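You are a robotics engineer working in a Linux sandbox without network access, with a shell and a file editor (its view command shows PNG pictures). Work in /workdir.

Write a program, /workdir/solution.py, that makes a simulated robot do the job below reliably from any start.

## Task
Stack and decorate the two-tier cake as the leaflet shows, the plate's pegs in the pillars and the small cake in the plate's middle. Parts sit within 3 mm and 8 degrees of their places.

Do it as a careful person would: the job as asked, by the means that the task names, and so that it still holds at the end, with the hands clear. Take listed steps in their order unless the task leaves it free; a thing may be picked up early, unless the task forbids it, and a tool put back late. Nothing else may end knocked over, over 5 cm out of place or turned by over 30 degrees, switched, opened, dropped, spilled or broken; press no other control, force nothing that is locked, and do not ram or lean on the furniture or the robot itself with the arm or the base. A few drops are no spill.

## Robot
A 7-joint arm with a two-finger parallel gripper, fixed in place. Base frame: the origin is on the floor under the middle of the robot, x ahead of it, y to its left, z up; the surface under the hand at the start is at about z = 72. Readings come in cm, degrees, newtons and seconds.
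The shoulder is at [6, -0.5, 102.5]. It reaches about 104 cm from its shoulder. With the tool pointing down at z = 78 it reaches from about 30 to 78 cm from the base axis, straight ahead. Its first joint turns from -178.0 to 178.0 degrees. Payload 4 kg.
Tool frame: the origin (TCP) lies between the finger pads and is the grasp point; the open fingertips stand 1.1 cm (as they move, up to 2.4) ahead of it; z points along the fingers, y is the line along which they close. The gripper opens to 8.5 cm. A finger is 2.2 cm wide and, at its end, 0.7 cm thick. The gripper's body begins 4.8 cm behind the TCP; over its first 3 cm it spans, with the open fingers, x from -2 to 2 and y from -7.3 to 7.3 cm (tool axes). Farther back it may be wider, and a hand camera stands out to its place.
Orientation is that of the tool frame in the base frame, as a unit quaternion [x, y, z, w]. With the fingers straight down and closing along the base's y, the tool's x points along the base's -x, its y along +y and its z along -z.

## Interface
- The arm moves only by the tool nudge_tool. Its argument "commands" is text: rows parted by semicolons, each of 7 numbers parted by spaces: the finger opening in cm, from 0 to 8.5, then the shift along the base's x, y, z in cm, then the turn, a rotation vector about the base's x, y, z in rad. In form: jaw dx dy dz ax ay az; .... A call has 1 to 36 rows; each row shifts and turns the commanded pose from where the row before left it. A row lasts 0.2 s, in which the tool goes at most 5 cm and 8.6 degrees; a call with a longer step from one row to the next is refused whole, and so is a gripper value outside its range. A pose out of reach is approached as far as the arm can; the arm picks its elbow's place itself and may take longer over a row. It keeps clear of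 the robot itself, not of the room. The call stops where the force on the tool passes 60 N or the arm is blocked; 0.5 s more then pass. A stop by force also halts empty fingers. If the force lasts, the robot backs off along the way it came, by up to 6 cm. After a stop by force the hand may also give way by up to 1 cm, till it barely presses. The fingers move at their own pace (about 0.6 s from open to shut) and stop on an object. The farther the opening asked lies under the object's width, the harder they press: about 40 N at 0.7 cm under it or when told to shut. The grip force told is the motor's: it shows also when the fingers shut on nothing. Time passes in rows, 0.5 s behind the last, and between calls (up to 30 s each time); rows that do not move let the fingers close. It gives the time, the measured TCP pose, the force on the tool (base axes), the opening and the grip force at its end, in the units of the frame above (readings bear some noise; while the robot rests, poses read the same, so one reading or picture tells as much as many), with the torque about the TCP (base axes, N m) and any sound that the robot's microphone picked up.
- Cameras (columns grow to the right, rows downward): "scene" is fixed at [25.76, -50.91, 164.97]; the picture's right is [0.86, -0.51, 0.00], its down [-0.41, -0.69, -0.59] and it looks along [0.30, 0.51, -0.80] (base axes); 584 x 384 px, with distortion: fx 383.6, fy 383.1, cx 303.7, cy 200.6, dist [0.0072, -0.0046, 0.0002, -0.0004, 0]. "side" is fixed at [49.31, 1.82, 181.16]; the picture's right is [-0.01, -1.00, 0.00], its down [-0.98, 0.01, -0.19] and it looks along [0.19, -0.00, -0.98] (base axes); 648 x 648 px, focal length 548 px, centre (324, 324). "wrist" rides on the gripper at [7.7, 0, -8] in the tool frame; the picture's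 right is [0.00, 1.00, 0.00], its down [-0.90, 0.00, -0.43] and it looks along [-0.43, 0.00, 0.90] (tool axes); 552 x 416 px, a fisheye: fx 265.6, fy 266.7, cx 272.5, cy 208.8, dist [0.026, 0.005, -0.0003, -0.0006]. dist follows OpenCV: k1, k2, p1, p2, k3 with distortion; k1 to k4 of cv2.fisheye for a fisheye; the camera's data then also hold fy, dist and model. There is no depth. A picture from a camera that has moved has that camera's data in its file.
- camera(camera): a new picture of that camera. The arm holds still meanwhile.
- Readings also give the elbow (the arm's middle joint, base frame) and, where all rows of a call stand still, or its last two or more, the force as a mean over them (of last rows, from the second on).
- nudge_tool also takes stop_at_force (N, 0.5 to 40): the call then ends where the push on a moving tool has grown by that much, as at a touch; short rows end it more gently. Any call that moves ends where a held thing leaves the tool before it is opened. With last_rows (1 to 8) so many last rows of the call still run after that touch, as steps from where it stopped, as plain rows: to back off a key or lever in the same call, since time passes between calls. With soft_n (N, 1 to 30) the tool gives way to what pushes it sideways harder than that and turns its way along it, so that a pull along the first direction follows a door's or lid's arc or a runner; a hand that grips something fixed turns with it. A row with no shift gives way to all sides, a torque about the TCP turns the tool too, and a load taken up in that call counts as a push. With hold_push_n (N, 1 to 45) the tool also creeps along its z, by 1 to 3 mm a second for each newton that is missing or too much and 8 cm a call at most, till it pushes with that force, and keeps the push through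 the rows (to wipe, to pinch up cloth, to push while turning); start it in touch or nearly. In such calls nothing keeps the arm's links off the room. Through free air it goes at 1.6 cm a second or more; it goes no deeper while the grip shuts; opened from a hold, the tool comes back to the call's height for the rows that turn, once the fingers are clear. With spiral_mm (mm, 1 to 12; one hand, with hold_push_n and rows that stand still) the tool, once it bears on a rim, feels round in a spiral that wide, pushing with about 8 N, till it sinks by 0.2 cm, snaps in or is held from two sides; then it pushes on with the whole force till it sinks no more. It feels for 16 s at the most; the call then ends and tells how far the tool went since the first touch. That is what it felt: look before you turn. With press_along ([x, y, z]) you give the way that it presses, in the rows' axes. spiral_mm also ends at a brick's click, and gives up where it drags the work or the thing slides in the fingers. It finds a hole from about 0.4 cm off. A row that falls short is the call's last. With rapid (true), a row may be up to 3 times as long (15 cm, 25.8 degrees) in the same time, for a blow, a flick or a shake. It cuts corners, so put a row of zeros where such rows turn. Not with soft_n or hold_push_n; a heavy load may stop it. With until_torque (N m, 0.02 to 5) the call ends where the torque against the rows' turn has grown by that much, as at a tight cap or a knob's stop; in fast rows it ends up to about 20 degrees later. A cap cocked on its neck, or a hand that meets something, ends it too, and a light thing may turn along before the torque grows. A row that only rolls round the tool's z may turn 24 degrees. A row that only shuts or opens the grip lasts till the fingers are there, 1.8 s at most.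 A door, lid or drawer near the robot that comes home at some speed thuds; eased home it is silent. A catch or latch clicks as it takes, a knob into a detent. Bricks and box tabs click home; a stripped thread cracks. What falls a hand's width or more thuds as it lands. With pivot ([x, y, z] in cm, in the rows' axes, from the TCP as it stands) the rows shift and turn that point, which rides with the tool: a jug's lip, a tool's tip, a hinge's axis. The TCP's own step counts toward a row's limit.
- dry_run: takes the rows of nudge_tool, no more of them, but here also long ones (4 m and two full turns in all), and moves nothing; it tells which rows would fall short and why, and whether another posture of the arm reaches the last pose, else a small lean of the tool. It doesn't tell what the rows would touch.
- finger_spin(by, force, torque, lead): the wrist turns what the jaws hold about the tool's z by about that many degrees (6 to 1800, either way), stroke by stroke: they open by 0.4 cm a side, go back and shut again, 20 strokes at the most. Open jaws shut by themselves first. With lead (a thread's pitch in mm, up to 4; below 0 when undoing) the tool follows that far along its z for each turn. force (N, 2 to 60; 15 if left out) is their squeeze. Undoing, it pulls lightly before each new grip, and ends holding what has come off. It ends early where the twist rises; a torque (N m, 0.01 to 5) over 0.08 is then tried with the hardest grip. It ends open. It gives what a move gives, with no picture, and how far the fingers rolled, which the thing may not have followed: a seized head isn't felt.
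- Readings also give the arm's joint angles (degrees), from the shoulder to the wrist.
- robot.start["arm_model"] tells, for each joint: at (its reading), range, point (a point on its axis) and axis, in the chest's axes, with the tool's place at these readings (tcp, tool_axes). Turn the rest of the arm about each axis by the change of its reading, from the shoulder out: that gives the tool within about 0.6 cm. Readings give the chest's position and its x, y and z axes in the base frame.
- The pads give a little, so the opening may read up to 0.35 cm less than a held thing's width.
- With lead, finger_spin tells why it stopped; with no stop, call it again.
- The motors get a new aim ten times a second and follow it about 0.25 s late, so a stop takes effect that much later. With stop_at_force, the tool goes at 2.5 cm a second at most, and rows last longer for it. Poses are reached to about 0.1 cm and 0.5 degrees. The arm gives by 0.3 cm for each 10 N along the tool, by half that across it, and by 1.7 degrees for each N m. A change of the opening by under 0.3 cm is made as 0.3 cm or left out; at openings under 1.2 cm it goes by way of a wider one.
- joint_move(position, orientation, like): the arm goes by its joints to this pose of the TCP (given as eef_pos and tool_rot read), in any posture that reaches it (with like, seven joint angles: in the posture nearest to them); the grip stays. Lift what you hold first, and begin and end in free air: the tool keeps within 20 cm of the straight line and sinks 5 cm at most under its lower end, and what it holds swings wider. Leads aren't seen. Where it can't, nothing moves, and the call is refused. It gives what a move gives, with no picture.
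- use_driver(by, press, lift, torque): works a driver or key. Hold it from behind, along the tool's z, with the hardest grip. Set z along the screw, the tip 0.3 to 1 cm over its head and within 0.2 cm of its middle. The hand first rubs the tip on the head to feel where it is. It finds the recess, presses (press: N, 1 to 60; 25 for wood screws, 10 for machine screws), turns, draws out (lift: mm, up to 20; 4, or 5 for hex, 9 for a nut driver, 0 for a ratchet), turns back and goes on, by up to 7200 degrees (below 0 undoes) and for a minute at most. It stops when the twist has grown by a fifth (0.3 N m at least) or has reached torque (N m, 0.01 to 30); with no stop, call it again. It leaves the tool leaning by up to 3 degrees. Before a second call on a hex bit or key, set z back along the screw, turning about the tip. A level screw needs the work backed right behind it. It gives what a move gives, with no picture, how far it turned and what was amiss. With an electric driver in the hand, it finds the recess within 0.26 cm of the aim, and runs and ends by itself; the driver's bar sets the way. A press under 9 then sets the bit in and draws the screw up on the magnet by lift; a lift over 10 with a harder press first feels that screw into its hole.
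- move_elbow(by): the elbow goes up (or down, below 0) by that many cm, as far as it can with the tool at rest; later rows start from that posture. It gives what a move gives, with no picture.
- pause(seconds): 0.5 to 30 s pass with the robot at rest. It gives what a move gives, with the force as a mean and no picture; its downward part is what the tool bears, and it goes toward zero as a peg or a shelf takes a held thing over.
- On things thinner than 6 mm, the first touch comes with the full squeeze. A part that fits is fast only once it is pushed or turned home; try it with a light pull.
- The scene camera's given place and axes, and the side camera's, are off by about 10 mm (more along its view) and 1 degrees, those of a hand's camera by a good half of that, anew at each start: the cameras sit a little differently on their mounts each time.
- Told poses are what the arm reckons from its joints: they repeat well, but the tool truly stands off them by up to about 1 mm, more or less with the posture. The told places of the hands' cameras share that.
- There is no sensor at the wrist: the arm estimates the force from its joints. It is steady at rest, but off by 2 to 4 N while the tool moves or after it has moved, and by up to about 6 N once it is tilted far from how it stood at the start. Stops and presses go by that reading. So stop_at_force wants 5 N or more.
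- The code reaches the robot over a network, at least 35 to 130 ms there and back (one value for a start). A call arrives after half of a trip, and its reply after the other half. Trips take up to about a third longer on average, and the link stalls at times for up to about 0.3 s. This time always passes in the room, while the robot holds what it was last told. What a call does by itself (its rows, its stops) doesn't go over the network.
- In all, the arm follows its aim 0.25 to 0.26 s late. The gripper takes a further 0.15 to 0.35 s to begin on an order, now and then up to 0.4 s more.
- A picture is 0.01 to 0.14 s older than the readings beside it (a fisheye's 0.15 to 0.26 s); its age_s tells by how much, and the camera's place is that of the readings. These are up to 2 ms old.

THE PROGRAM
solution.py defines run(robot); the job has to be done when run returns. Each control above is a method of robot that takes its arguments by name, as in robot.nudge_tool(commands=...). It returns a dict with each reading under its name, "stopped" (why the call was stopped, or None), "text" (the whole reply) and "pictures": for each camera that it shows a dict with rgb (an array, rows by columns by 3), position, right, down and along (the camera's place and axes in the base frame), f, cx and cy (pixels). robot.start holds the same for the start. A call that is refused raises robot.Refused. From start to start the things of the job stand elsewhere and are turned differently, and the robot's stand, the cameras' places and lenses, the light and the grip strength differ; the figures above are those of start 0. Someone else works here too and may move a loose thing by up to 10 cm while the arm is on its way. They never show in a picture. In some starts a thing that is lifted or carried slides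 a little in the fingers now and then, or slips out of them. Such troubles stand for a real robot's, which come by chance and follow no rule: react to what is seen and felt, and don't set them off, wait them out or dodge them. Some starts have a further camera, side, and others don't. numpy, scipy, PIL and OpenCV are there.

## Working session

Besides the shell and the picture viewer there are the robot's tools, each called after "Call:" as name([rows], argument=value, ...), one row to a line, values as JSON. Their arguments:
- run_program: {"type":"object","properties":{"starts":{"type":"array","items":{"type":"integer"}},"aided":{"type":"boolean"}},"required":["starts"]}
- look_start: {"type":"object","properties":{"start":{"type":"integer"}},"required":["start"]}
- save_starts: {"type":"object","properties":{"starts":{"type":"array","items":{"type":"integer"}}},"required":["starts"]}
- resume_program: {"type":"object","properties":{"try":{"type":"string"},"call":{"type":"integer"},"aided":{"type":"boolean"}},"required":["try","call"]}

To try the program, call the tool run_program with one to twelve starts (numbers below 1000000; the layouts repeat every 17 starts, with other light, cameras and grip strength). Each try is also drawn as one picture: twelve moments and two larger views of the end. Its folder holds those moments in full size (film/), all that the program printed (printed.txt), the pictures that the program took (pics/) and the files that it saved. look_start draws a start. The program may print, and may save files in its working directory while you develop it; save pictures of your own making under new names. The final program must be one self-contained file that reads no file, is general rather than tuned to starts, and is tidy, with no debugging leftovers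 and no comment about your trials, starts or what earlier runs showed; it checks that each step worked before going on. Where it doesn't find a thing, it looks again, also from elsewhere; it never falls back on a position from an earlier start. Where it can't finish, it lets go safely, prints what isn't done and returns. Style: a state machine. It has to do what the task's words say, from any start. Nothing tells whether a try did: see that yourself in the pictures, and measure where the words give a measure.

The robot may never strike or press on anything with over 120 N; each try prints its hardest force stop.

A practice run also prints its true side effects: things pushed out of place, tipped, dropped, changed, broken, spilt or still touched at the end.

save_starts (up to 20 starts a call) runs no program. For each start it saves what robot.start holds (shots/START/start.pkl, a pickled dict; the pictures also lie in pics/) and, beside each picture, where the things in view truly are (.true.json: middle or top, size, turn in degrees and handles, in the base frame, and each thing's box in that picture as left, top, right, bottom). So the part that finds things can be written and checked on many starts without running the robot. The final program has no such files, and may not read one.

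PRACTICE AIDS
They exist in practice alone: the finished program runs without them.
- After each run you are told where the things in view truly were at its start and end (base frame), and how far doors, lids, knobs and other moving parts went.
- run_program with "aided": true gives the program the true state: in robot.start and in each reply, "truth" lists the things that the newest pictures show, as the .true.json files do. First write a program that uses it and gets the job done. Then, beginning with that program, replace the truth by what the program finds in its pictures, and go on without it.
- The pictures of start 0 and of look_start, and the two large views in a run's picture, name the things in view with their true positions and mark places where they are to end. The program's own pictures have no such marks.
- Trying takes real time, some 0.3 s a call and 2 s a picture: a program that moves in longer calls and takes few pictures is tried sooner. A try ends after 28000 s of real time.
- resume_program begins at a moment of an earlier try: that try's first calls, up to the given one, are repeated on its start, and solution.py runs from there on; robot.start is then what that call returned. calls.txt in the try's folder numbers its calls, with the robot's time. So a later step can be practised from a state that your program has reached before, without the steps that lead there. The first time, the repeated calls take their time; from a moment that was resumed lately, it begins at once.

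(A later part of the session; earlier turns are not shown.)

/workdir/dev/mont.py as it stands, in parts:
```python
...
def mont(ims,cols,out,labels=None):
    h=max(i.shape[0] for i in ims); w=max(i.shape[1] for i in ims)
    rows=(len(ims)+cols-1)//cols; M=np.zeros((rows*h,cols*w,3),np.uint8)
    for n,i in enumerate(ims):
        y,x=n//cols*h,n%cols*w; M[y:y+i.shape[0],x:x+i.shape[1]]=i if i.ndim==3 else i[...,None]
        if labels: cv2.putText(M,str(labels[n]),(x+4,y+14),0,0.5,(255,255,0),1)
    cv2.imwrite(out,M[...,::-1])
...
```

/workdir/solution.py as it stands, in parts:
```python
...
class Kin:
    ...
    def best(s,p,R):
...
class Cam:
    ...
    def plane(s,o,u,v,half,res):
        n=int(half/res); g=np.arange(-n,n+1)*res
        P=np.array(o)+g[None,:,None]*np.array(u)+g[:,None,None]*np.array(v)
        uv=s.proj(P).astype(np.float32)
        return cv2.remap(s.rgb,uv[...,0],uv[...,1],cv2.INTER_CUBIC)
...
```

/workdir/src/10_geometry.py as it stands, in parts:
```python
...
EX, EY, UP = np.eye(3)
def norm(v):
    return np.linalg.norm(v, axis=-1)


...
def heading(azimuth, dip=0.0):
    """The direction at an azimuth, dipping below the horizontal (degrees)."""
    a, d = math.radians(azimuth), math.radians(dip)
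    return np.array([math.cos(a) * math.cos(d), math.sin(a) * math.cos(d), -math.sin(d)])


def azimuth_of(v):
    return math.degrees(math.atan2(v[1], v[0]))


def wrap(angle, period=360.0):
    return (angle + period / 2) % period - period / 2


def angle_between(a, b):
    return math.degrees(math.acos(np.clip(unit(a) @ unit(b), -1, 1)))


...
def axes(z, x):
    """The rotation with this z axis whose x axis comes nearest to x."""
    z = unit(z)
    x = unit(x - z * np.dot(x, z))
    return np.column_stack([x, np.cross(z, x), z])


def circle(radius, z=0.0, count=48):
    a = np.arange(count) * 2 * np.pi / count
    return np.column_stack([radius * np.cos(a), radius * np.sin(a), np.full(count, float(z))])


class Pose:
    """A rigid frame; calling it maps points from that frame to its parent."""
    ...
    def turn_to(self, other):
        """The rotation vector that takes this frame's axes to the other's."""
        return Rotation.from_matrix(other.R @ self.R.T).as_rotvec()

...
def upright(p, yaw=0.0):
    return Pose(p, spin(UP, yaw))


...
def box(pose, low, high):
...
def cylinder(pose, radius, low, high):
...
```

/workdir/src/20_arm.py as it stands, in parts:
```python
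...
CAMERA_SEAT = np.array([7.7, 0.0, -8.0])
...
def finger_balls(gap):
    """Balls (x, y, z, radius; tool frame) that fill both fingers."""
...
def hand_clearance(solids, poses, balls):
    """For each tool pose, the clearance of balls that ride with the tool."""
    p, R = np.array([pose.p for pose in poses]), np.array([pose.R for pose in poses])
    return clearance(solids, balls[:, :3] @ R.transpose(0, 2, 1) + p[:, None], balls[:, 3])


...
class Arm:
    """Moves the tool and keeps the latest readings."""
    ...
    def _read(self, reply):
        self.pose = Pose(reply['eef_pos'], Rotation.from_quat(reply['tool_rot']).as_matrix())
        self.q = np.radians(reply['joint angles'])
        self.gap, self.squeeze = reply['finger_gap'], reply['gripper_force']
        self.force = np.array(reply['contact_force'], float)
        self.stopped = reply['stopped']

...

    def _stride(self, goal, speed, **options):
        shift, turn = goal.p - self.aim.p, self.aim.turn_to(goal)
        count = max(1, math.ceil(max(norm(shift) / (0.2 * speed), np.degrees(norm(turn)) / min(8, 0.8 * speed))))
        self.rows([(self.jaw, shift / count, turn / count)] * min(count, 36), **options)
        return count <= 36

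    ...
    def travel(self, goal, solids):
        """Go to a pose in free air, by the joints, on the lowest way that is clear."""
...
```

View /workdir/v/m.png

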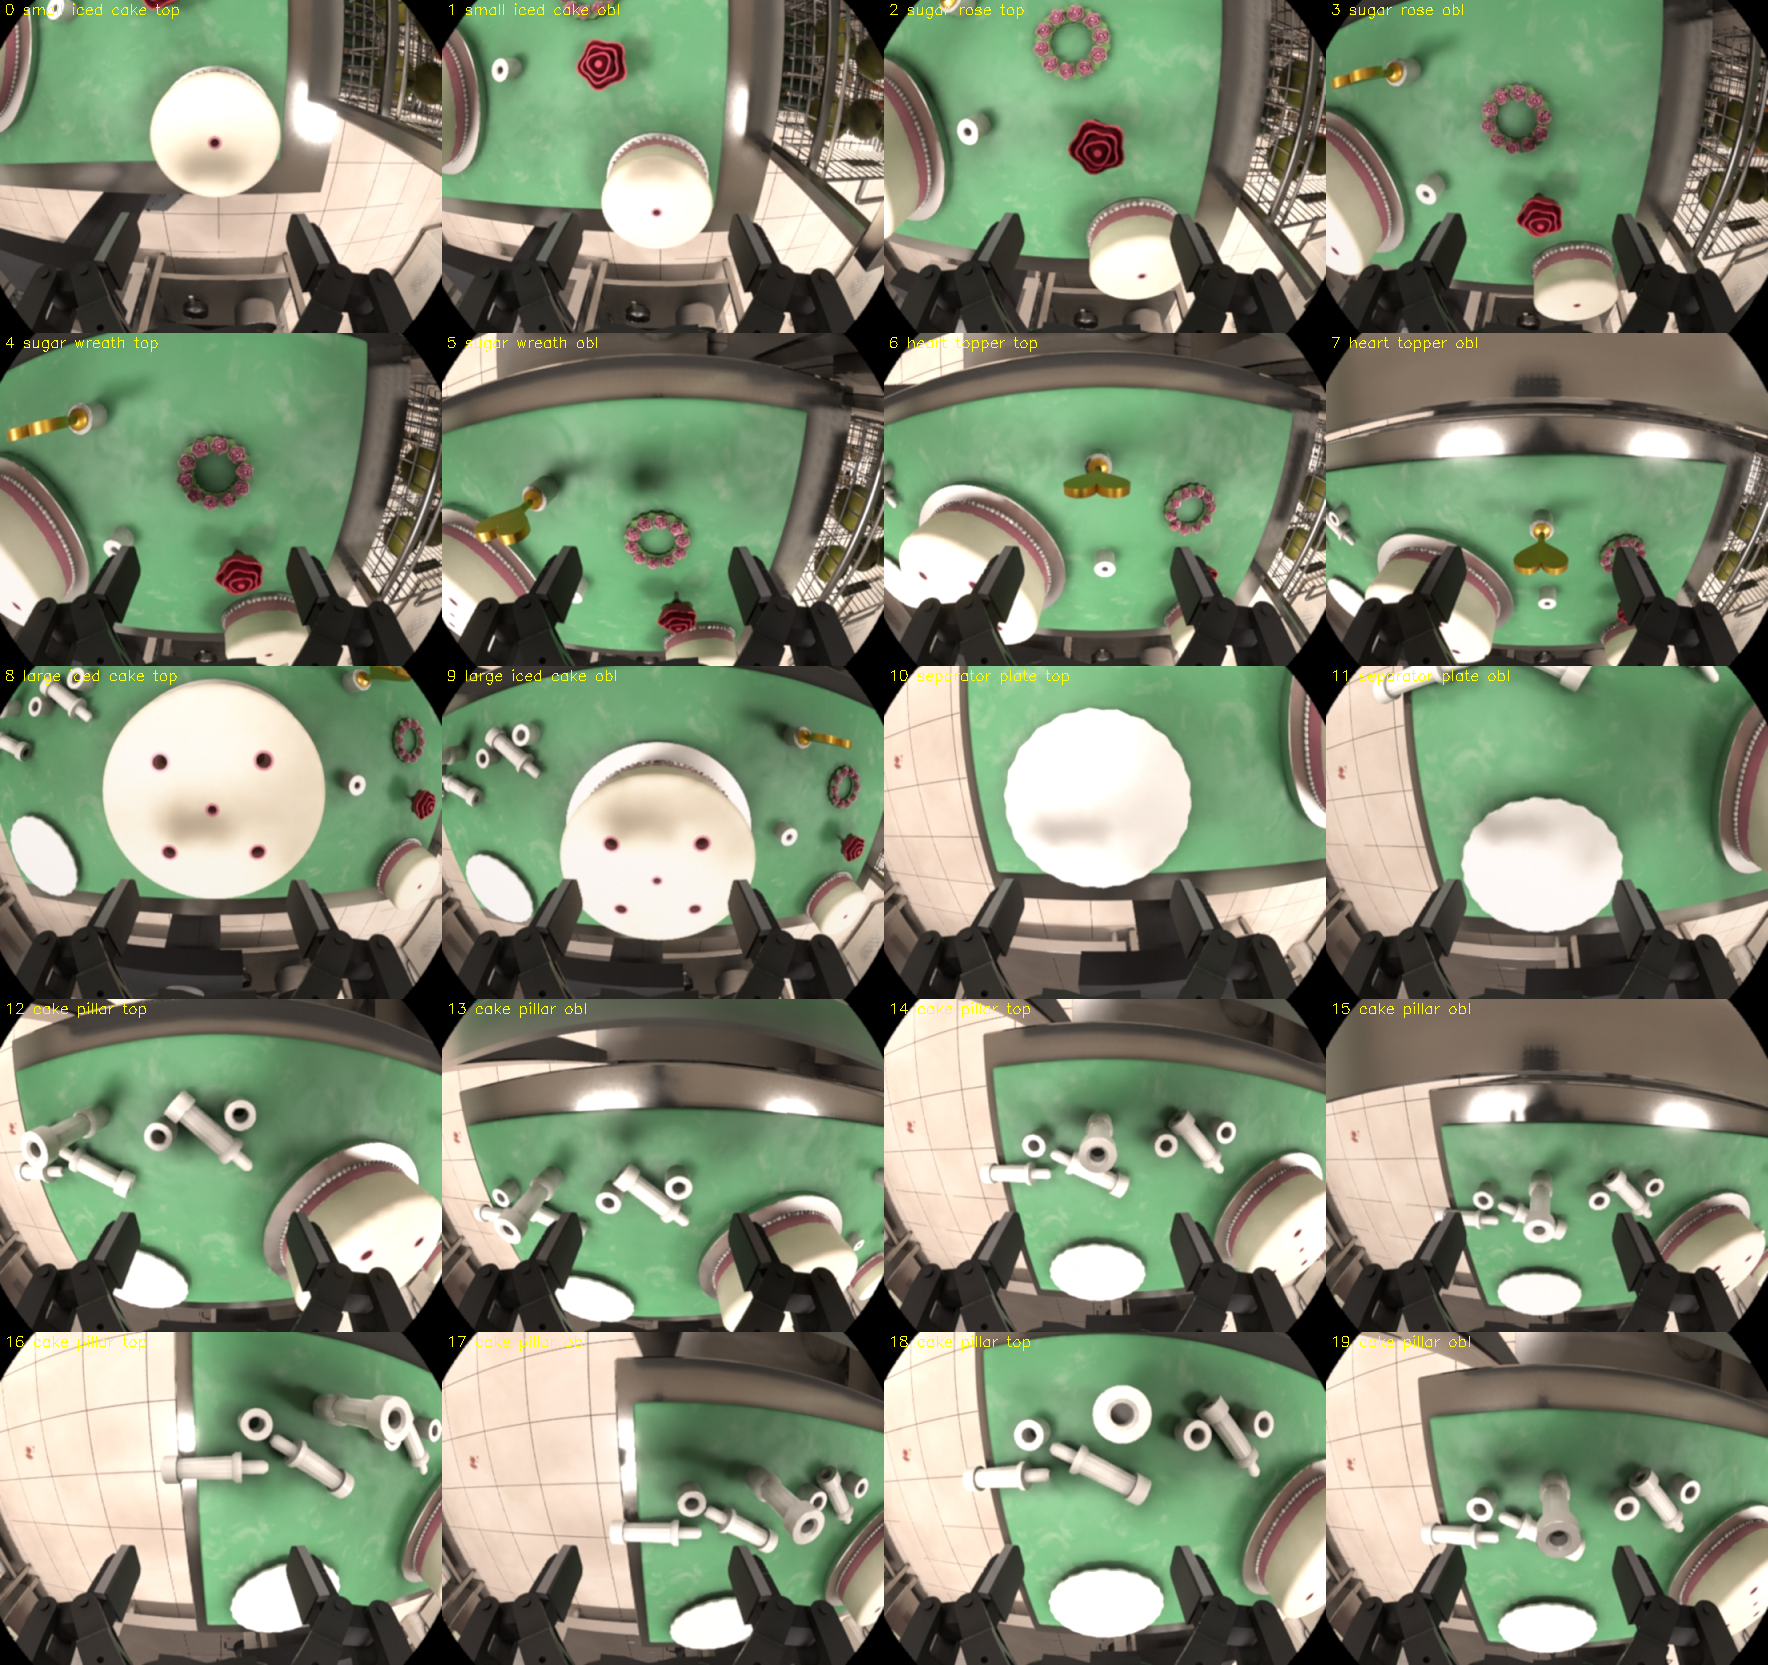

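```bash
cd /workdir && df -h . | tail -1 && cat > src/30_camera.py <<'E'

# ---------------------------------------------------------------------- the camera

class View:
    """One picture of the wrist camera."""

    def __init__(self, picture, tool, gap, camera):
        self.rgb = cv2.GaussianBlur(picture['rgb'].astype(np.float32), (0, 0), 0.5)
        self.told = Pose(picture['position'], np.column_stack([picture[k] for k in ('right', 'down', 'along')]))
        self.focal = np.array([picture['f'], picture['fy']])
        self.centre = np.array([picture['cx'], picture['cy']])
        self.distortion = np.array(picture['dist'], float)
        self.tool, self.gap, self.camera = tool, gap, camera
        self._open = None

    @property
    def pose(self):
        return self.told * self.camera.correction

    def _stretch(self, angle):
        return 1 + angle ** 2 * np.polyval(self.distortion[::-1], angle ** 2)

    def project(self, points):
        pose = self.pose
        q = (np.asarray(points, float) - pose.p) @ pose.R
        radius = np.hypot(q[..., 0], q[..., 1]) + 1e-9
        angle = np.minimum(np.arctan2(radius, q[..., 2]), 1.8)
        return q[..., :2] * (angle * self._stretch(angle) / radius)[..., None] * self.focal + self.centre

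    def rays(self, pixels):
        m = (np.asarray(pixels, float) - self.centre) / self.focal
        angle = radius = norm(m) + 1e-9
        for _ in range(6):
            angle = radius / self._stretch(angle)
        return np.concatenate([m * (np.sin(angle) / radius)[..., None], np.cos(angle)[..., None]], -1) @ self.pose.R.T

    def on_level(self, pixels, height):
        """Where the rays through pixels meet a horizontal plane."""
        rays, eye = self.rays(pixels), self.pose.p
        return eye + rays * ((height - eye[2]) / np.minimum(rays[..., 2], -1e-3))[..., None]

    @property
    def open(self):
        """1 where the picture shows the room, 0 on the fingers and outside the lens's circle."""
        if self._open is None or self._open[0] is not self.camera.correction:
            rows, columns = np.indices(self.rgb.shape[:2])
            mask = (np.hypot(columns - self.centre[0], rows - self.centre[1]) < 1.08 * self.focal[0]).astype(np.float32)
            balls = finger_balls(self.gap)
            centres = self.tool(balls[:, :3])
            radii = self.focal[0] * (balls[:, 3] + self.camera.doubt) / norm(centres - self.pose.p)
            for pixel, radius in zip(self.project(centres), radii):
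                cv2.circle(mask, tuple(int(value) for value in pixel), int(radius), 0, -1)
            self._open = self.camera.correction, mask
        return self._open[1]

    def sample(self, image, points):
        return sample(image, self.project(points))

    def shows(self, points):
        return self.sample(self.open, points) > 0.99


def sample(image, pixels):
    """The image's values at any array of pixel positions."""
    flat = np.asarray(pixels, np.float32).reshape(-1, 2)
    padded = np.resize(flat, (len(flat) // 1024 + 1, 1024, 2))
    values = cv2.remap(image, padded, None, cv2.INTER_LINEAR).reshape(-1, *image.shape[2:])
    return values[:len(flat)].reshape(np.shape(pixels)[:-1] + image.shape[2:])


def grid(pose, half_x, half_y, step):
    """Points of a pose's xy plane, in rows and columns."""
    x, y = (step * np.arange(-round(half / step), round(half / step) + 1) for half in (half_x, half_y))
    return pose.p + x[:, None, None] * pose.x + y[None, :, None] * pose.y


class Camera:
    """Takes wrist pictures and knows how far the camera sits off its told place."""

    def __init__(self, arm):
        self.arm = arm
        self.correction = Pose()
        self.doubt = 0.8

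    def look(self):
        self.arm.rest()
        picture = self.arm.robot.camera(camera='wrist')['pictures']['wrist']
        return View(picture, self.arm.pose, self.arm.gap, self)


def viewpoint(target, distance, azimuth, lean, sight=10.0):
    """The tool pose that shows a target from a distance, the camera on the tool's side at that azimuth.

    The tool leans by so many degrees towards the camera's side; the target lies sight degrees
    off the tool's z, seen from the camera.
    """
    R = axes(heading(azimuth, 90 - lean), heading(azimuth, -lean))
    seen = CAMERA_SEAT + distance * np.array([-math.sin(math.radians(sight)), 0, math.cos(math.radians(sight))])
    return Pose(target - R @ seen, R)
E
python3 - <<'E'
import re
s=open('/workdir/src/20_arm.py').read()
s=s.replace('''    def _stride(self, goal''','''    def rest(self):
        """Stand still until the arm has settled."""
        self._read(self.robot.pause(seconds=0.5))

    def _stride(self, goal''',1)
open('/workdir/src/20_arm.py','w').write(s)
E
cat > dev/spy.py <<'E'


# ---- development recorder
import pickle as _pickle, traceback as _traceback, time as _time, builtins as _builtins
np.set_printoptions(precision=2, suppress=True, linewidth=200)
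_LOG = []
def log(*a):
    _LOG.append(' '.join(str(x) for x in a))
def print(*a):
    log('PRINT', *a); _builtins.print(*a)
def _pack(reply):
    r = {k: v for k, v in reply.items() if k not in ('text', 'pictures')}
    r['pictures'] = {n: {**p, 'rgb': cv2.imencode('.png', p['rgb'])[1]} for n, p in (reply.get('pictures') or {}).items()}
    return r
class _Spy:
    def __init__(s, robot):
        s._r = robot; s.start = robot.start; s.Refused = robot.Refused
        s.trace = [('start', {}, _pack(robot.start))]; s.truth = robot.start.get('truth'); s.npic = 0
    def __getattr__(s, name):
        def call(**kw):
            try:
                reply = getattr(s._r, name)(**kw)
            except s.Refused as e:
                s.trace.append((name, kw, str(e))); log(f'  #{len(s.trace)-1} {name} REFUSED {e}'); raise
            s.trace.append((name, kw, _pack(reply)))
            n = len(s.trace) - 1
            if name == 'camera':
                s.truth = reply.get('truth'); log(f'  #{n} camera {s.npic}'); s.npic += 1
            elif name != 'pause':
                log(f'  #{n} {name[:5]} t={reply["t"]} p={reply["eef_pos"]} gap={reply["finger_gap"]}/{reply["gripper_force"]} F={reply["contact_force"]}', reply['stopped'] or '')
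            return reply
        return call
_run = run
def run(robot):
    spy = _Spy(robot); t0 = _time.process_time()
    try:
        _run(spy)
    except Exception:
        log(_traceback.format_exc()); _builtins.print(_traceback.format_exc()[-600:])
    finally:
        log('cpu', _time.process_time() - t0, 'calls', len(spy.trace), 'pics', spy.npic)
        open('log.txt', 'w').write('\n'.join(_LOG) + '\n')
        _pickle.dump(spy.trace, open('trace.pkl', 'wb'))
E
cat > dev/collect.py <<'E'

def truth(spy, name):
    return [x for x in spy.truth if x['name'] == name]

def run(robot):
    arm = Arm(robot); cam = Camera(arm)
    robot.camera(camera='scene')
    b = truth(robot, 'green prep board')[0]
    board = upright([*b['centre'][:2], 73], b['yaw'] + 90)
    things = {(x['name'], tuple(x['centre'])): x for x in robot.truth if 'size' in x and x['name'] in ('large iced cake','small iced cake','cake pillar','separator plate','sugar rose','sugar wreath','heart topper')}
    solids = [box(board, (-23, -42, -30), (23, 42, 0)), box(board, (21.5, -60, -30), (80, 60, 16)), box(board, (25, -60, -30), (80, 60, 33)),
              box(board, (30, -60, -30), (80, 60, 44)), box(board, (-40, -90, -30), (40, -44, 19)), box(Pose(), (-20, -17, 0), (20, 17, 87))]
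    for x in things.values():
        solids.append(cylinder(upright([*x['centre'][:2], 0]), max(x['size'][:2]) / 2 if x['tilt'] < 45 else 4, 72, x['foot_top_z'][1]))
    def go(poses, name, costs=0):
        strain = arm.strain(poses, solids)[0] + costs
        strain[hand_clearance(solids, poses, arm.balls()) < 1.5] = np.inf
        for i in np.argsort(strain)[:3]:
            if np.isfinite(strain[i]):
                try:
                    arm.travel(poses[i], solids)
                except Setback as e:
                    log('setback', e); continue
                log('view', name, i, strain[i], np.degrees(arm.q)); cam.look(); robot.trace[-1][1]['name'] = name
                return poses[i]
        log('no view', name)
    go([Pose([45, 0, 108], axes(heading(0, 80), EX))], 'over')
    for v in (24, 0, -24):
        go([viewpoint(board((0, v, 0)), 32, az, lean, 12) for az in (0, 15, -15) for lean in (10, 20, 30)], 'survey', np.tile([0, .2, .5], 3) + np.repeat([0, .3, .3], 3))
    big = truth(robot, 'large iced cake') or [x for x in things.values() if x['name'] == 'large iced cake']
    c = np.array([*big[0]['centre'][:2], 80.7])
    a0 = azimuth_of(c)
    for az, lean, d, sight in ((0, 10, 20, 12), (75, 0, 15, 5), (75, 40, 17, 10), (-75, 40, 17, 10), (-75, 0, 15, 5), (0, 45, 14, 5)):
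        opts = [(da, dl) for da in (0, 15, -15, 30, -30) for dl in (0, 10, -10)]
        go([viewpoint(c, d, a0 + az + da, lean + dl, sight) for da, dl in opts], 'calib', np.array([abs(a) / 30 + abs(b) / 20 for a, b in opts]))
    for x in sorted(things.values(), key=lambda x: x['centre'][1]):
        if x['name'] == 'large iced cake': continue
        t = np.array(x['centre'], float); d = 22 if x['size'][0] > 8 else 17
        opts = [(az, lean, dd) for az in range(-150, 181, 30) for lean in (0, 15, 30) for dd in (0, 4, 8)]
        poses = [viewpoint(t, d + dd, az, lean, 14) for az, lean, dd in opts]
        first = go(poses, x['name'], np.array([abs(l - 15) / 40 + dd / 8 for az, l, dd in opts]))
        if first is None: continue
        eye = first(CAMERA_SEAT) - t
        opts = [(az, lean, dd) for az in range(-150, 181, 30) for lean in (-20, 0, 20, 40) for dd in (0, 4, 8)]
        poses = [viewpoint(t, d + dd, az, lean, 14) for az, lean, dd in opts]
        go(poses, x['name'], np.array([abs(angle_between(p(CAMERA_SEAT) - t, eye) - 35) / 15 + o[2] / 8 + norm(first.turn_to(p)) / 4 for p, o in zip(poses, opts)]))
E
cat src/10_geometry.py src/20_arm.py src/30_camera.py dev/collect.py dev/spy.py > solution.py && python3 -c "import solution"
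```

```text
/dev/vda        252G  1.9G   80G   3% /
```

Call:
run_program(starts=[0], aided=true)

```text
start 0: the program ran to its end; ended at 0 s after 1 calls; force stops 0; side effects: none; picture: runs/022_start0/film.png
truly, at the start (base frame, cm): large iced cake middle [72.5, -3.7, 76.8], turned -4.0 degrees; cake pillar middle [70.9, 10.8, 74.1], turned 157.0 degrees; cake pillar middle [68.9, 21.9, 74.1], turned -133.0 degrees; cake pillar middle [57.8, -6.9, 74.1], turned -88.0 degrees; cake pillar middle [52.1, -4.7, 74.1], turned 131.0 degrees; sugar rose middle [59.0, -26.9, 75.3], turned 50.0 degrees; separator plate middle [50.0, 21.4, 73.7], turned -135.0 degrees; small iced cake middle [58.4, -39.5, 75.6], turned -118.0 degrees; sugar wreath middle [73.0, -36.6, 73.6], turned 149.0 degrees; heart topper middle [52.2, -19.8, 73.7], turned 122.0 degrees
truly, at the end (base frame, cm): large iced cake middle [72.5, -3.7, 76.8], turned -4.0 degrees; cake pillar middle [70.9, 10.8, 74.1], turned 157.0 degrees; cake pillar middle [68.9, 21.9, 74.1], turned -133.0 degrees; cake pillar middle [57.8, -6.9, 74.1], turned -88.0 degrees; cake pillar middle [52.1, -4.7, 74.1], turned 131.0 degrees; sugar rose middle [59.0, -26.9, 75.3], turned 50.0 degrees; separator plate middle [50.0, 21.4, 73.7], turned -135.0 degrees; small iced cake middle [58.4, -39.5, 75.6], turned -118.0 degrees; sugar wreath middle [73.0, -36.6, 73.6], turned 149.0 degrees; heart topper middle [52.2, -19.8, 73.7], turned 122.0 degrees
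Traceback (most recent call last):
  File "solution.py", line 566, in run
    _run(spy)
    ~~~~^^^^^
  File "solution.py", line 491, in run
    b = truth(robot, 'green prep board')[0]
        ~~~~~~~~~~~~~~~~~~~~~~~~~~~~~~~~^^^
IndexError: list index out of range
```

```bash
cd /workdir && python3 - <<'E'
import json,glob,pickle
T={}
for s in range(17):
    d={}
    for f in glob.glob(f'shots/{s}/pics/*.true.json'):
        j=json.load(open(f)); j=j['things'] if isinstance(j,dict) and 'things' in j else j
        for x in j:
            if x['name'] in ('large iced cake','small iced cake','cake pillar','separator plate','sugar rose','sugar wreath','heart topper','green prep board'):
                d[(x['name'],tuple(x['centre']))]={k:x.get(k) for k in ('name','centre','size','yaw','tilt','foot_top_z')}
    T[s]=list(d.values())
    print(s,len(d),[ (x['centre'],x['yaw']) for x in T[s] if x['name']=='green prep board'], pickle.load(open(f'shots/{s}/start.pkl','rb'))['eef_pos'])
pickle.dump(T,open('dev/truth17.pkl','wb'))
E
```

```text
0 10 [] [42.46, 17.69, 109.03]
1 10 [] [40.34, -33.1, 109.31]
2 11 [([46.8, 1.2, 73.6], -89.0)] [44.64, -7.31, 103.32]
3 11 [([54.0, -7.5, 73.6], -90.0)] [44.38, -13.25, 110.43]
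4 11 [([62.4, 1.8, 73.6], -89.0)] [44.74, -10.42, 110.51]
5 10 [] [33.26, -31.72, 104.51]
6 11 [([48.1, -14.3, 73.6], -90.0)] [49.3, -22.85, 102.84]
7 11 [([61.3, 1.4, 73.6], -91.0)] [42.15, 18.35, 100.87]
8 11 [([49.1, -3.5, 73.6], -92.0)] [52.47, -14.23, 100.47]
9 11 [([59.0, -2.5, 73.6], -90.0)] [44.33, 12.14, 106.18]
10 11 [([53.5, -0.4, 73.6], -89.0)] [42.94, -3.56, 109.91]
11 10 [] [46.42, 20.03, 101.03]
12 10 [] [37.33, -33.05, 102.65]
13 11 [([48.7, -10.3, 73.6], -89.0)] [33.1, -31.91, 101.88]
14 11 [([53.4, -7.7, 73.6], -90.0)] [45.75, 4.44, 102.67]
15 11 [([59.0, 2.5, 73.6], -90.0)] [45.9, 3.59, 110.01]
16 10 [] [47.18, 26.9, 100.97]
```

```bash
cd /workdir && python3 - <<'E'
s=open('dev/collect.py').read()
old=s[s.index("    robot.camera(camera='scene')"):s.index("    solids = [")]
new='''    NAMES = ('large iced cake','small iced cake','cake pillar','separator plate','sugar rose','sugar wreath','heart topper')
    arm.travel(Pose([45, 0, 108], axes(heading(0, 80), EX)), [box(Pose(), (-100, -100, 0), (100, 100, 88))])
    view = cam.look(); robot.trace[-1][1]['name'] = 'over'
    P = grid(Pose([57, -5, 73]), 35, 55, 0.25); im = view.sample(view.rgb, P)
    m = ((im[..., 1] > 1.15 * im[..., 0]) & (im[..., 1] > 1.05 * im[..., 2]) & (im[..., 1] > 50) & view.shows(P)).astype(np.uint8)
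    m = cv2.morphologyEx(m, cv2.MORPH_OPEN, np.ones((7, 7), np.uint8))
    n, lab, st, _ = cv2.connectedComponentsWithStats(m); pts = P[lab == 1 + st[1:, 4].argmax()][:, :2].astype(np.float32)
    (cx, cy), size, ang = cv2.minAreaRect(pts); log('board', cx, cy, size, ang)
    board = upright([cx, cy, 73], wrap(ang, 90))
    things = {(x['name'], tuple(x['centre'])): x for x in robot.truth + robot.start['truth'] if 'size' in x and x['name'] in NAMES}
'''
s=s.replace(old,new).replace("    go([Pose([45, 0, 108], axes(heading(0, 80), EX))], 'over')\n","")
open('dev/collect.py','w').write(s)
E
cat src/10_geometry.py src/20_arm.py src/30_camera.py dev/collect.py dev/spy.py > solution.py && python3 -c "import solution"
cat > dev/tr.py <<'E'
import pickle,cv2,numpy as np,glob,sys
def load(run):
    f=glob.glob(f'/workdir/runs/{run}*/trace.pkl') if not str(run).endswith('pkl') else [run]
    T=pickle.load(open(sorted(f)[0],'rb'))
    for n,k,r in T:
        if isinstance(r,dict):
            for p in r['pictures'].values(): p['rgb']=cv2.imdecode(p['rgb'],cv2.IMREAD_UNCHANGED)
    return T
def shots(T):
    out=[]; last=None
    for i,(n,k,r) in enumerate(T):
        if not isinstance(r,dict): continue
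        if 'eef_pos' in r: last=r
        if n=='camera' and 'wrist' in r['pictures']: out.append(dict(call=i,name=k.get('name',''),pic=r['pictures']['wrist'],state=last,truth=r.get('truth')))
    return out
if __name__=='__main__':
    from mont import mont
    S=shots(load(sys.argv[1])); idx=[i for i in eval(sys.argv[2]) if i<len(S)]; cols=int(sys.argv[3]); sc=float(sys.argv[4]) if len(sys.argv)>4 else 1
    mont([cv2.resize(S[i]['pic']['rgb'],None,fx=sc,fy=sc,interpolation=cv2.INTER_CUBIC if sc>1 else cv2.INTER_AREA) for i in idx],cols,'/workdir/v/m.png',[f"{i} {S[i]['name']}" for i in idx])
E
```

```text
(no output)
```

Call:
run_program(starts=[0], aided=true)

```text
start 0: the program ran to its end; ended at 183 s after 121 calls; force stops 0; side effects: none; picture: runs/023_start0/film.png
truly, at the start (base frame, cm): large iced cake middle [72.5, -3.7, 76.8], turned -4.0 degrees; cake pillar middle [70.9, 10.8, 74.1], turned 157.0 degrees; cake pillar middle [68.9, 21.9, 74.1], turned -133.0 degrees; cake pillar middle [57.8, -6.9, 74.1], turned -88.0 degrees; cake pillar middle [52.1, -4.7, 74.1], turned 131.0 degrees; sugar rose middle [59.0, -26.9, 75.3], turned 50.0 degrees; separator plate middle [50.0, 21.4, 73.7], turned -135.0 degrees; small iced cake middle [58.4, -39.5, 75.6], turned -118.0 degrees; sugar wreath middle [73.0, -36.6, 73.6], turned 149.0 degrees; heart topper middle [52.2, -19.8, 73.7], turned 122.0 degrees
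truly, at the end (base frame, cm): large iced cake middle [72.5, -3.7, 76.8], turned -4.0 degrees; cake pillar middle [70.9, 10.8, 74.1], turned 157.0 degrees; cake pillar middle [68.9, 21.9, 74.1], turned -133.0 degrees; cake pillar middle [57.8, -6.9, 74.1], turned -88.0 degrees; cake pillar middle [52.1, -4.7, 74.1], turned 131.0 degrees; sugar rose middle [59.0, -26.9, 75.3], turned 50.0 degrees; separator plate middle [50.0, 21.4, 73.7], turned -135.0 degrees; small iced cake middle [58.4, -39.5, 75.6], turned -118.0 degrees; sugar wreath middle [73.0, -36.6, 73.6], turned 149.0 degrees; heart topper middle [52.2, -19.8, 73.7], turned 122.0 degrees; green prep board middle [64.4, -3.0, 73.6], turned -90.0 degrees; two-tier cake leaflet middle [95.7, 3.1, 100.5], turned -93.0 degrees
truly, parts that move: pasta roller crank turns from 0 (shut) to 360 (open) degrees: -0 at the start, -0 to -0 on the way, -0 at the end; pasta roller front roll turns from 0 (shut) to 360 (open) degrees: 0 at the start, 0 to 0 on the way, 0 at the end
```

```bash
cd /workdir && grep -v '^  #' runs/023_start0/log.txt | cut -c1-130; python3 dev/tr.py 023 "range(12)" 4 0.8
```

```text
board 64.22335815429688 14.125219345092773 (40.519134521484375, 32.74685287475586) 89.53038024902344
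view survey 0 0.01105525935796857 [ 37.8  46.1  -1.   53.9   7.   72.2 -39.7]
view survey 0 0.002336860283152956 [ 16.2  30.   -0.3  83.8   3.4  56.7 -18.2]
view survey 0 0.001210967528522498 [-12.7  28.5  -1.1  86.3  -2.   55.5  13.1]
view calib 0 9.832902236497833e-07 [-2.9 40.   0.9 74.  -0.8 56.   1.1]
view calib 0 0.03969301884822203 [-9.5 55.9 -2.  48.   1.6 76.3 80.2]
view calib 0 0.1304279193377028 [-29.7  62.7  -2.5  53.3 -38.1  76.  113.9]
view calib 0 0.13102123856375822 [  22.    61.7   -0.5   55.4   41.3   75.4 -115.4]
view calib 0 0.039133794951654644 [  2.6  55.6   1.2  48.5  -1.   75.9 -79.2]
no view calib
view small iced cake 41 1.0009088378881554 [-39.6  32.6  -0.8  80.3  -2.6  52.   10.6]
view small iced cake 86 1.5331079195612585 [-22.4  55.   -1.1  38.3  20.3  89.9  81.4]
no view sugar wreath
view sugar rose 21 0.05880231932142814 [-13.6  45.3   1.   82.9  18.   49.4 -87.4]
view sugar rose 33 0.9636601289747269 [   1.4   52.9    0.4   88.5   52.3   53.8 -129.2]
view heart topper 30 0.055721776813421255 [-11.4  33.6   0.4 114.2  26.7  24.4 -72.3]
view heart topper 48 0.20878279514458972 [-24.6  52.3  -0.1  68.6  -2.1  78.9  -4.7]
view cake pillar 39 0.04768308254494512 [  0.6  33.    1.3 114.3  19.1  20.5 -47.2]
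view cake pillar 48 0.15567345578809438 [-11.2  54.1   0.3  64.   -6.6  81.1 -16.5]
view cake pillar 57 0.07700666256430874 [-19.5  30.   -1.1 121.5 -30.3  20.8  76.7]
view cake pillar 72 0.15966129426636758 [ 0.5 45.7  0.4 82.5 10.  69.5 24.8]
view cake pillar 39 0.02997270642047096 [ 18.8  47.7   1.2  80.6  15.   42.4 -58.8]
view cake pillar 36 0.2397457158632637 [  1.3  68.   -0.4  32.8 -17.3  89.  -59.3]
view separator plate 57 0.010517950706859732 [ 22.3  23.3  -2.4 120.4  -1.7  21.4   7.1]
view separator plate 72 0.1528071349751877 [27.  51.6  0.8 61.8  0.5 86.6  3.4]
view cake pillar 57 0.0032515761159089885 [15.6 45.1 -1.2 86.7 -4.9 33.7 17.5]
view cake pillar 96 0.36503523026613294 [27.  69.7  0.6 28.9 17.2 90.7 62.2]
cpu 2.9492638199999996 calls 122 pics 25
```

View /workdir/v/m.png

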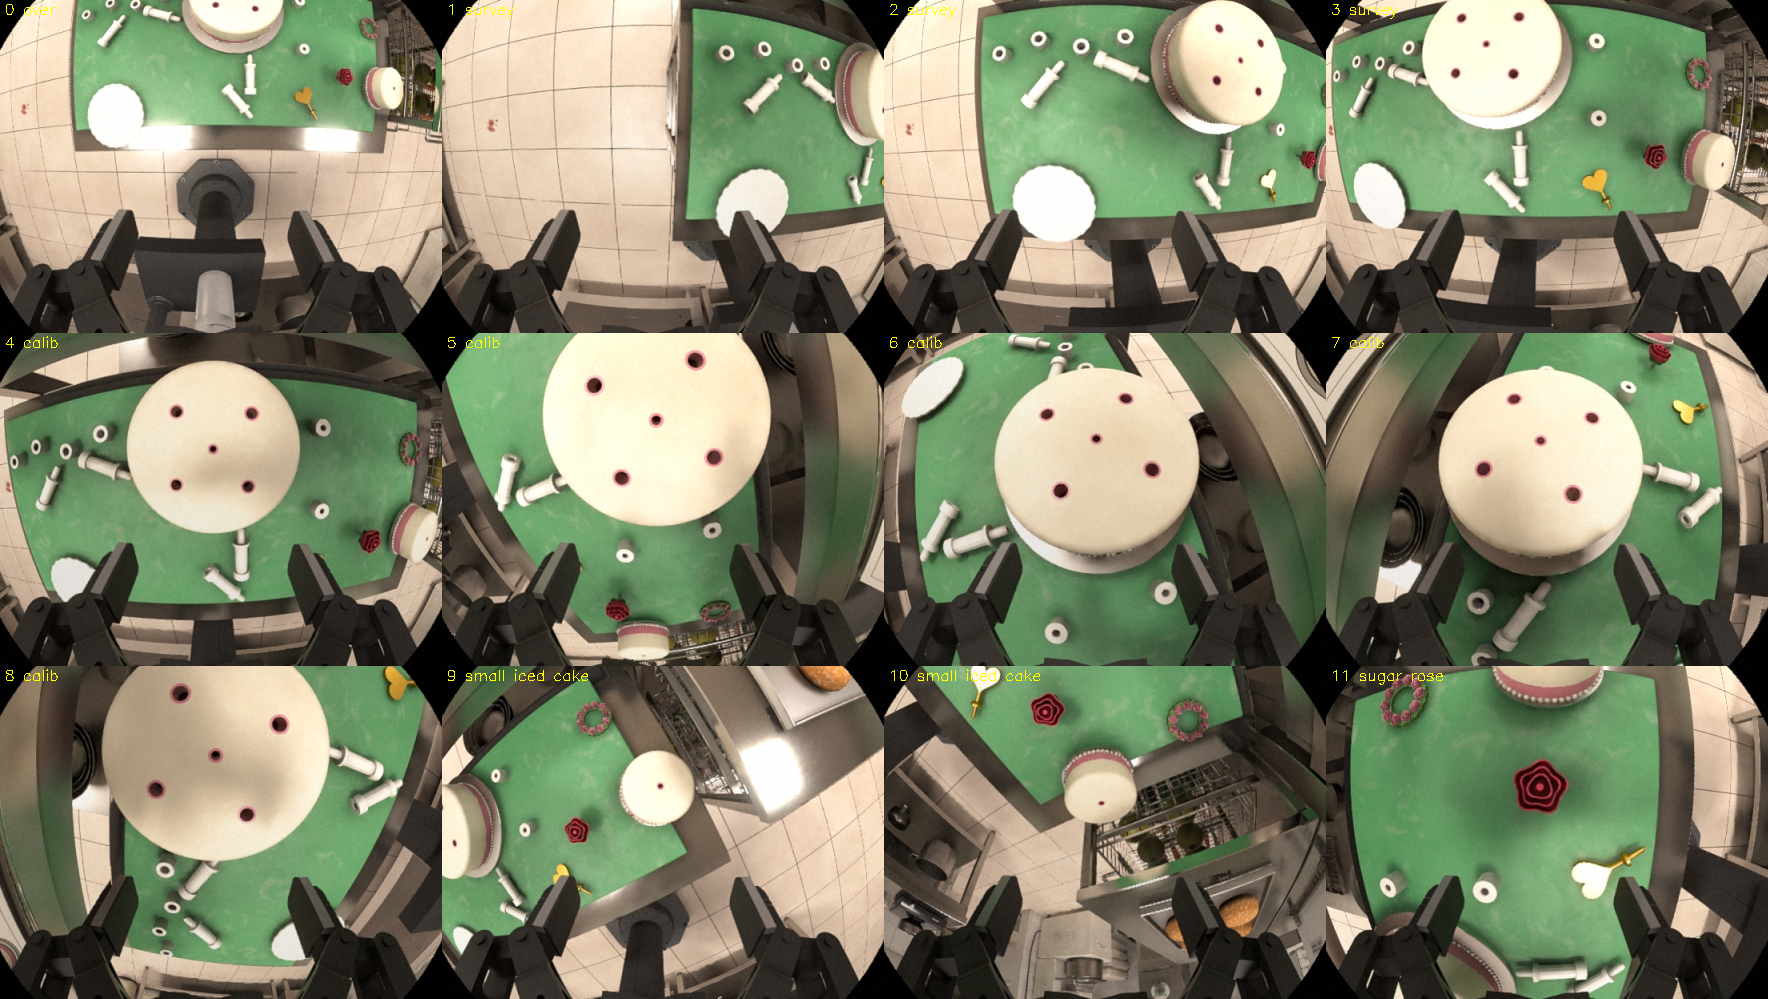

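```bash
cd /workdir && python3 - <<'E'
s=open('dev/collect.py').read()
old=s[s.index("    P = grid(Pose([57"):s.index("    things = {")]
new='''    best = None
    for yaw in range(-6, 7):
        P = grid(upright([57, -5, 73], yaw), 38, 58, 0.5); im = view.sample(view.rgb, P)
        g = (im[..., 1] > 1.15 * im[..., 0]) & (im[..., 1] > 1.05 * im[..., 2]) & (im[..., 1] > 50)
        sc = cv2.blur((view.shows(P) * (g - 0.3)).astype(np.float32), (145, 69), borderType=cv2.BORDER_CONSTANT)
        i = np.unravel_index(sc.argmax(), sc.shape)
        if best is None or sc[i] > best[0]: best = sc[i], upright(P[i], yaw)
    board = best[1]; log('board', board.p, azimuth_of(board.x), best[0])
'''
s=s.replace(old,new).replace("Pose([45, 0, 108], axes(heading(0, 80), EX))","Pose([48, -4, 112], axes(heading(0, 72), EX))")
s=s.replace("viewpoint(board((0, v, 0)), 32, az, lean, 12) for az in (0, 15, -15) for lean in (10, 20, 30)], 'survey', np.tile([0, .2, .5], 3) + np.repeat([0, .3, .3], 3))","viewpoint(board((0, v, 0)), 32, az, lean, 16) for az in (0, 15, -15) for lean in (12, 22, 32)], 'survey', np.tile([0, .2, .5], 3) + np.repeat([0, .3, .3], 3))")
s=s.replace("for v in (24, 0, -24)","for v in (25, 0, -25)").replace("(0, 45, 14, 5))","(0, 40, 17, 10))")
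open('dev/collect.py','w').write(s)
E
cat src/10_geometry.py src/20_arm.py src/30_camera.py dev/collect.py dev/spy.py > solution.py && python3 -c "import solution"
```

```text
(no output)
```

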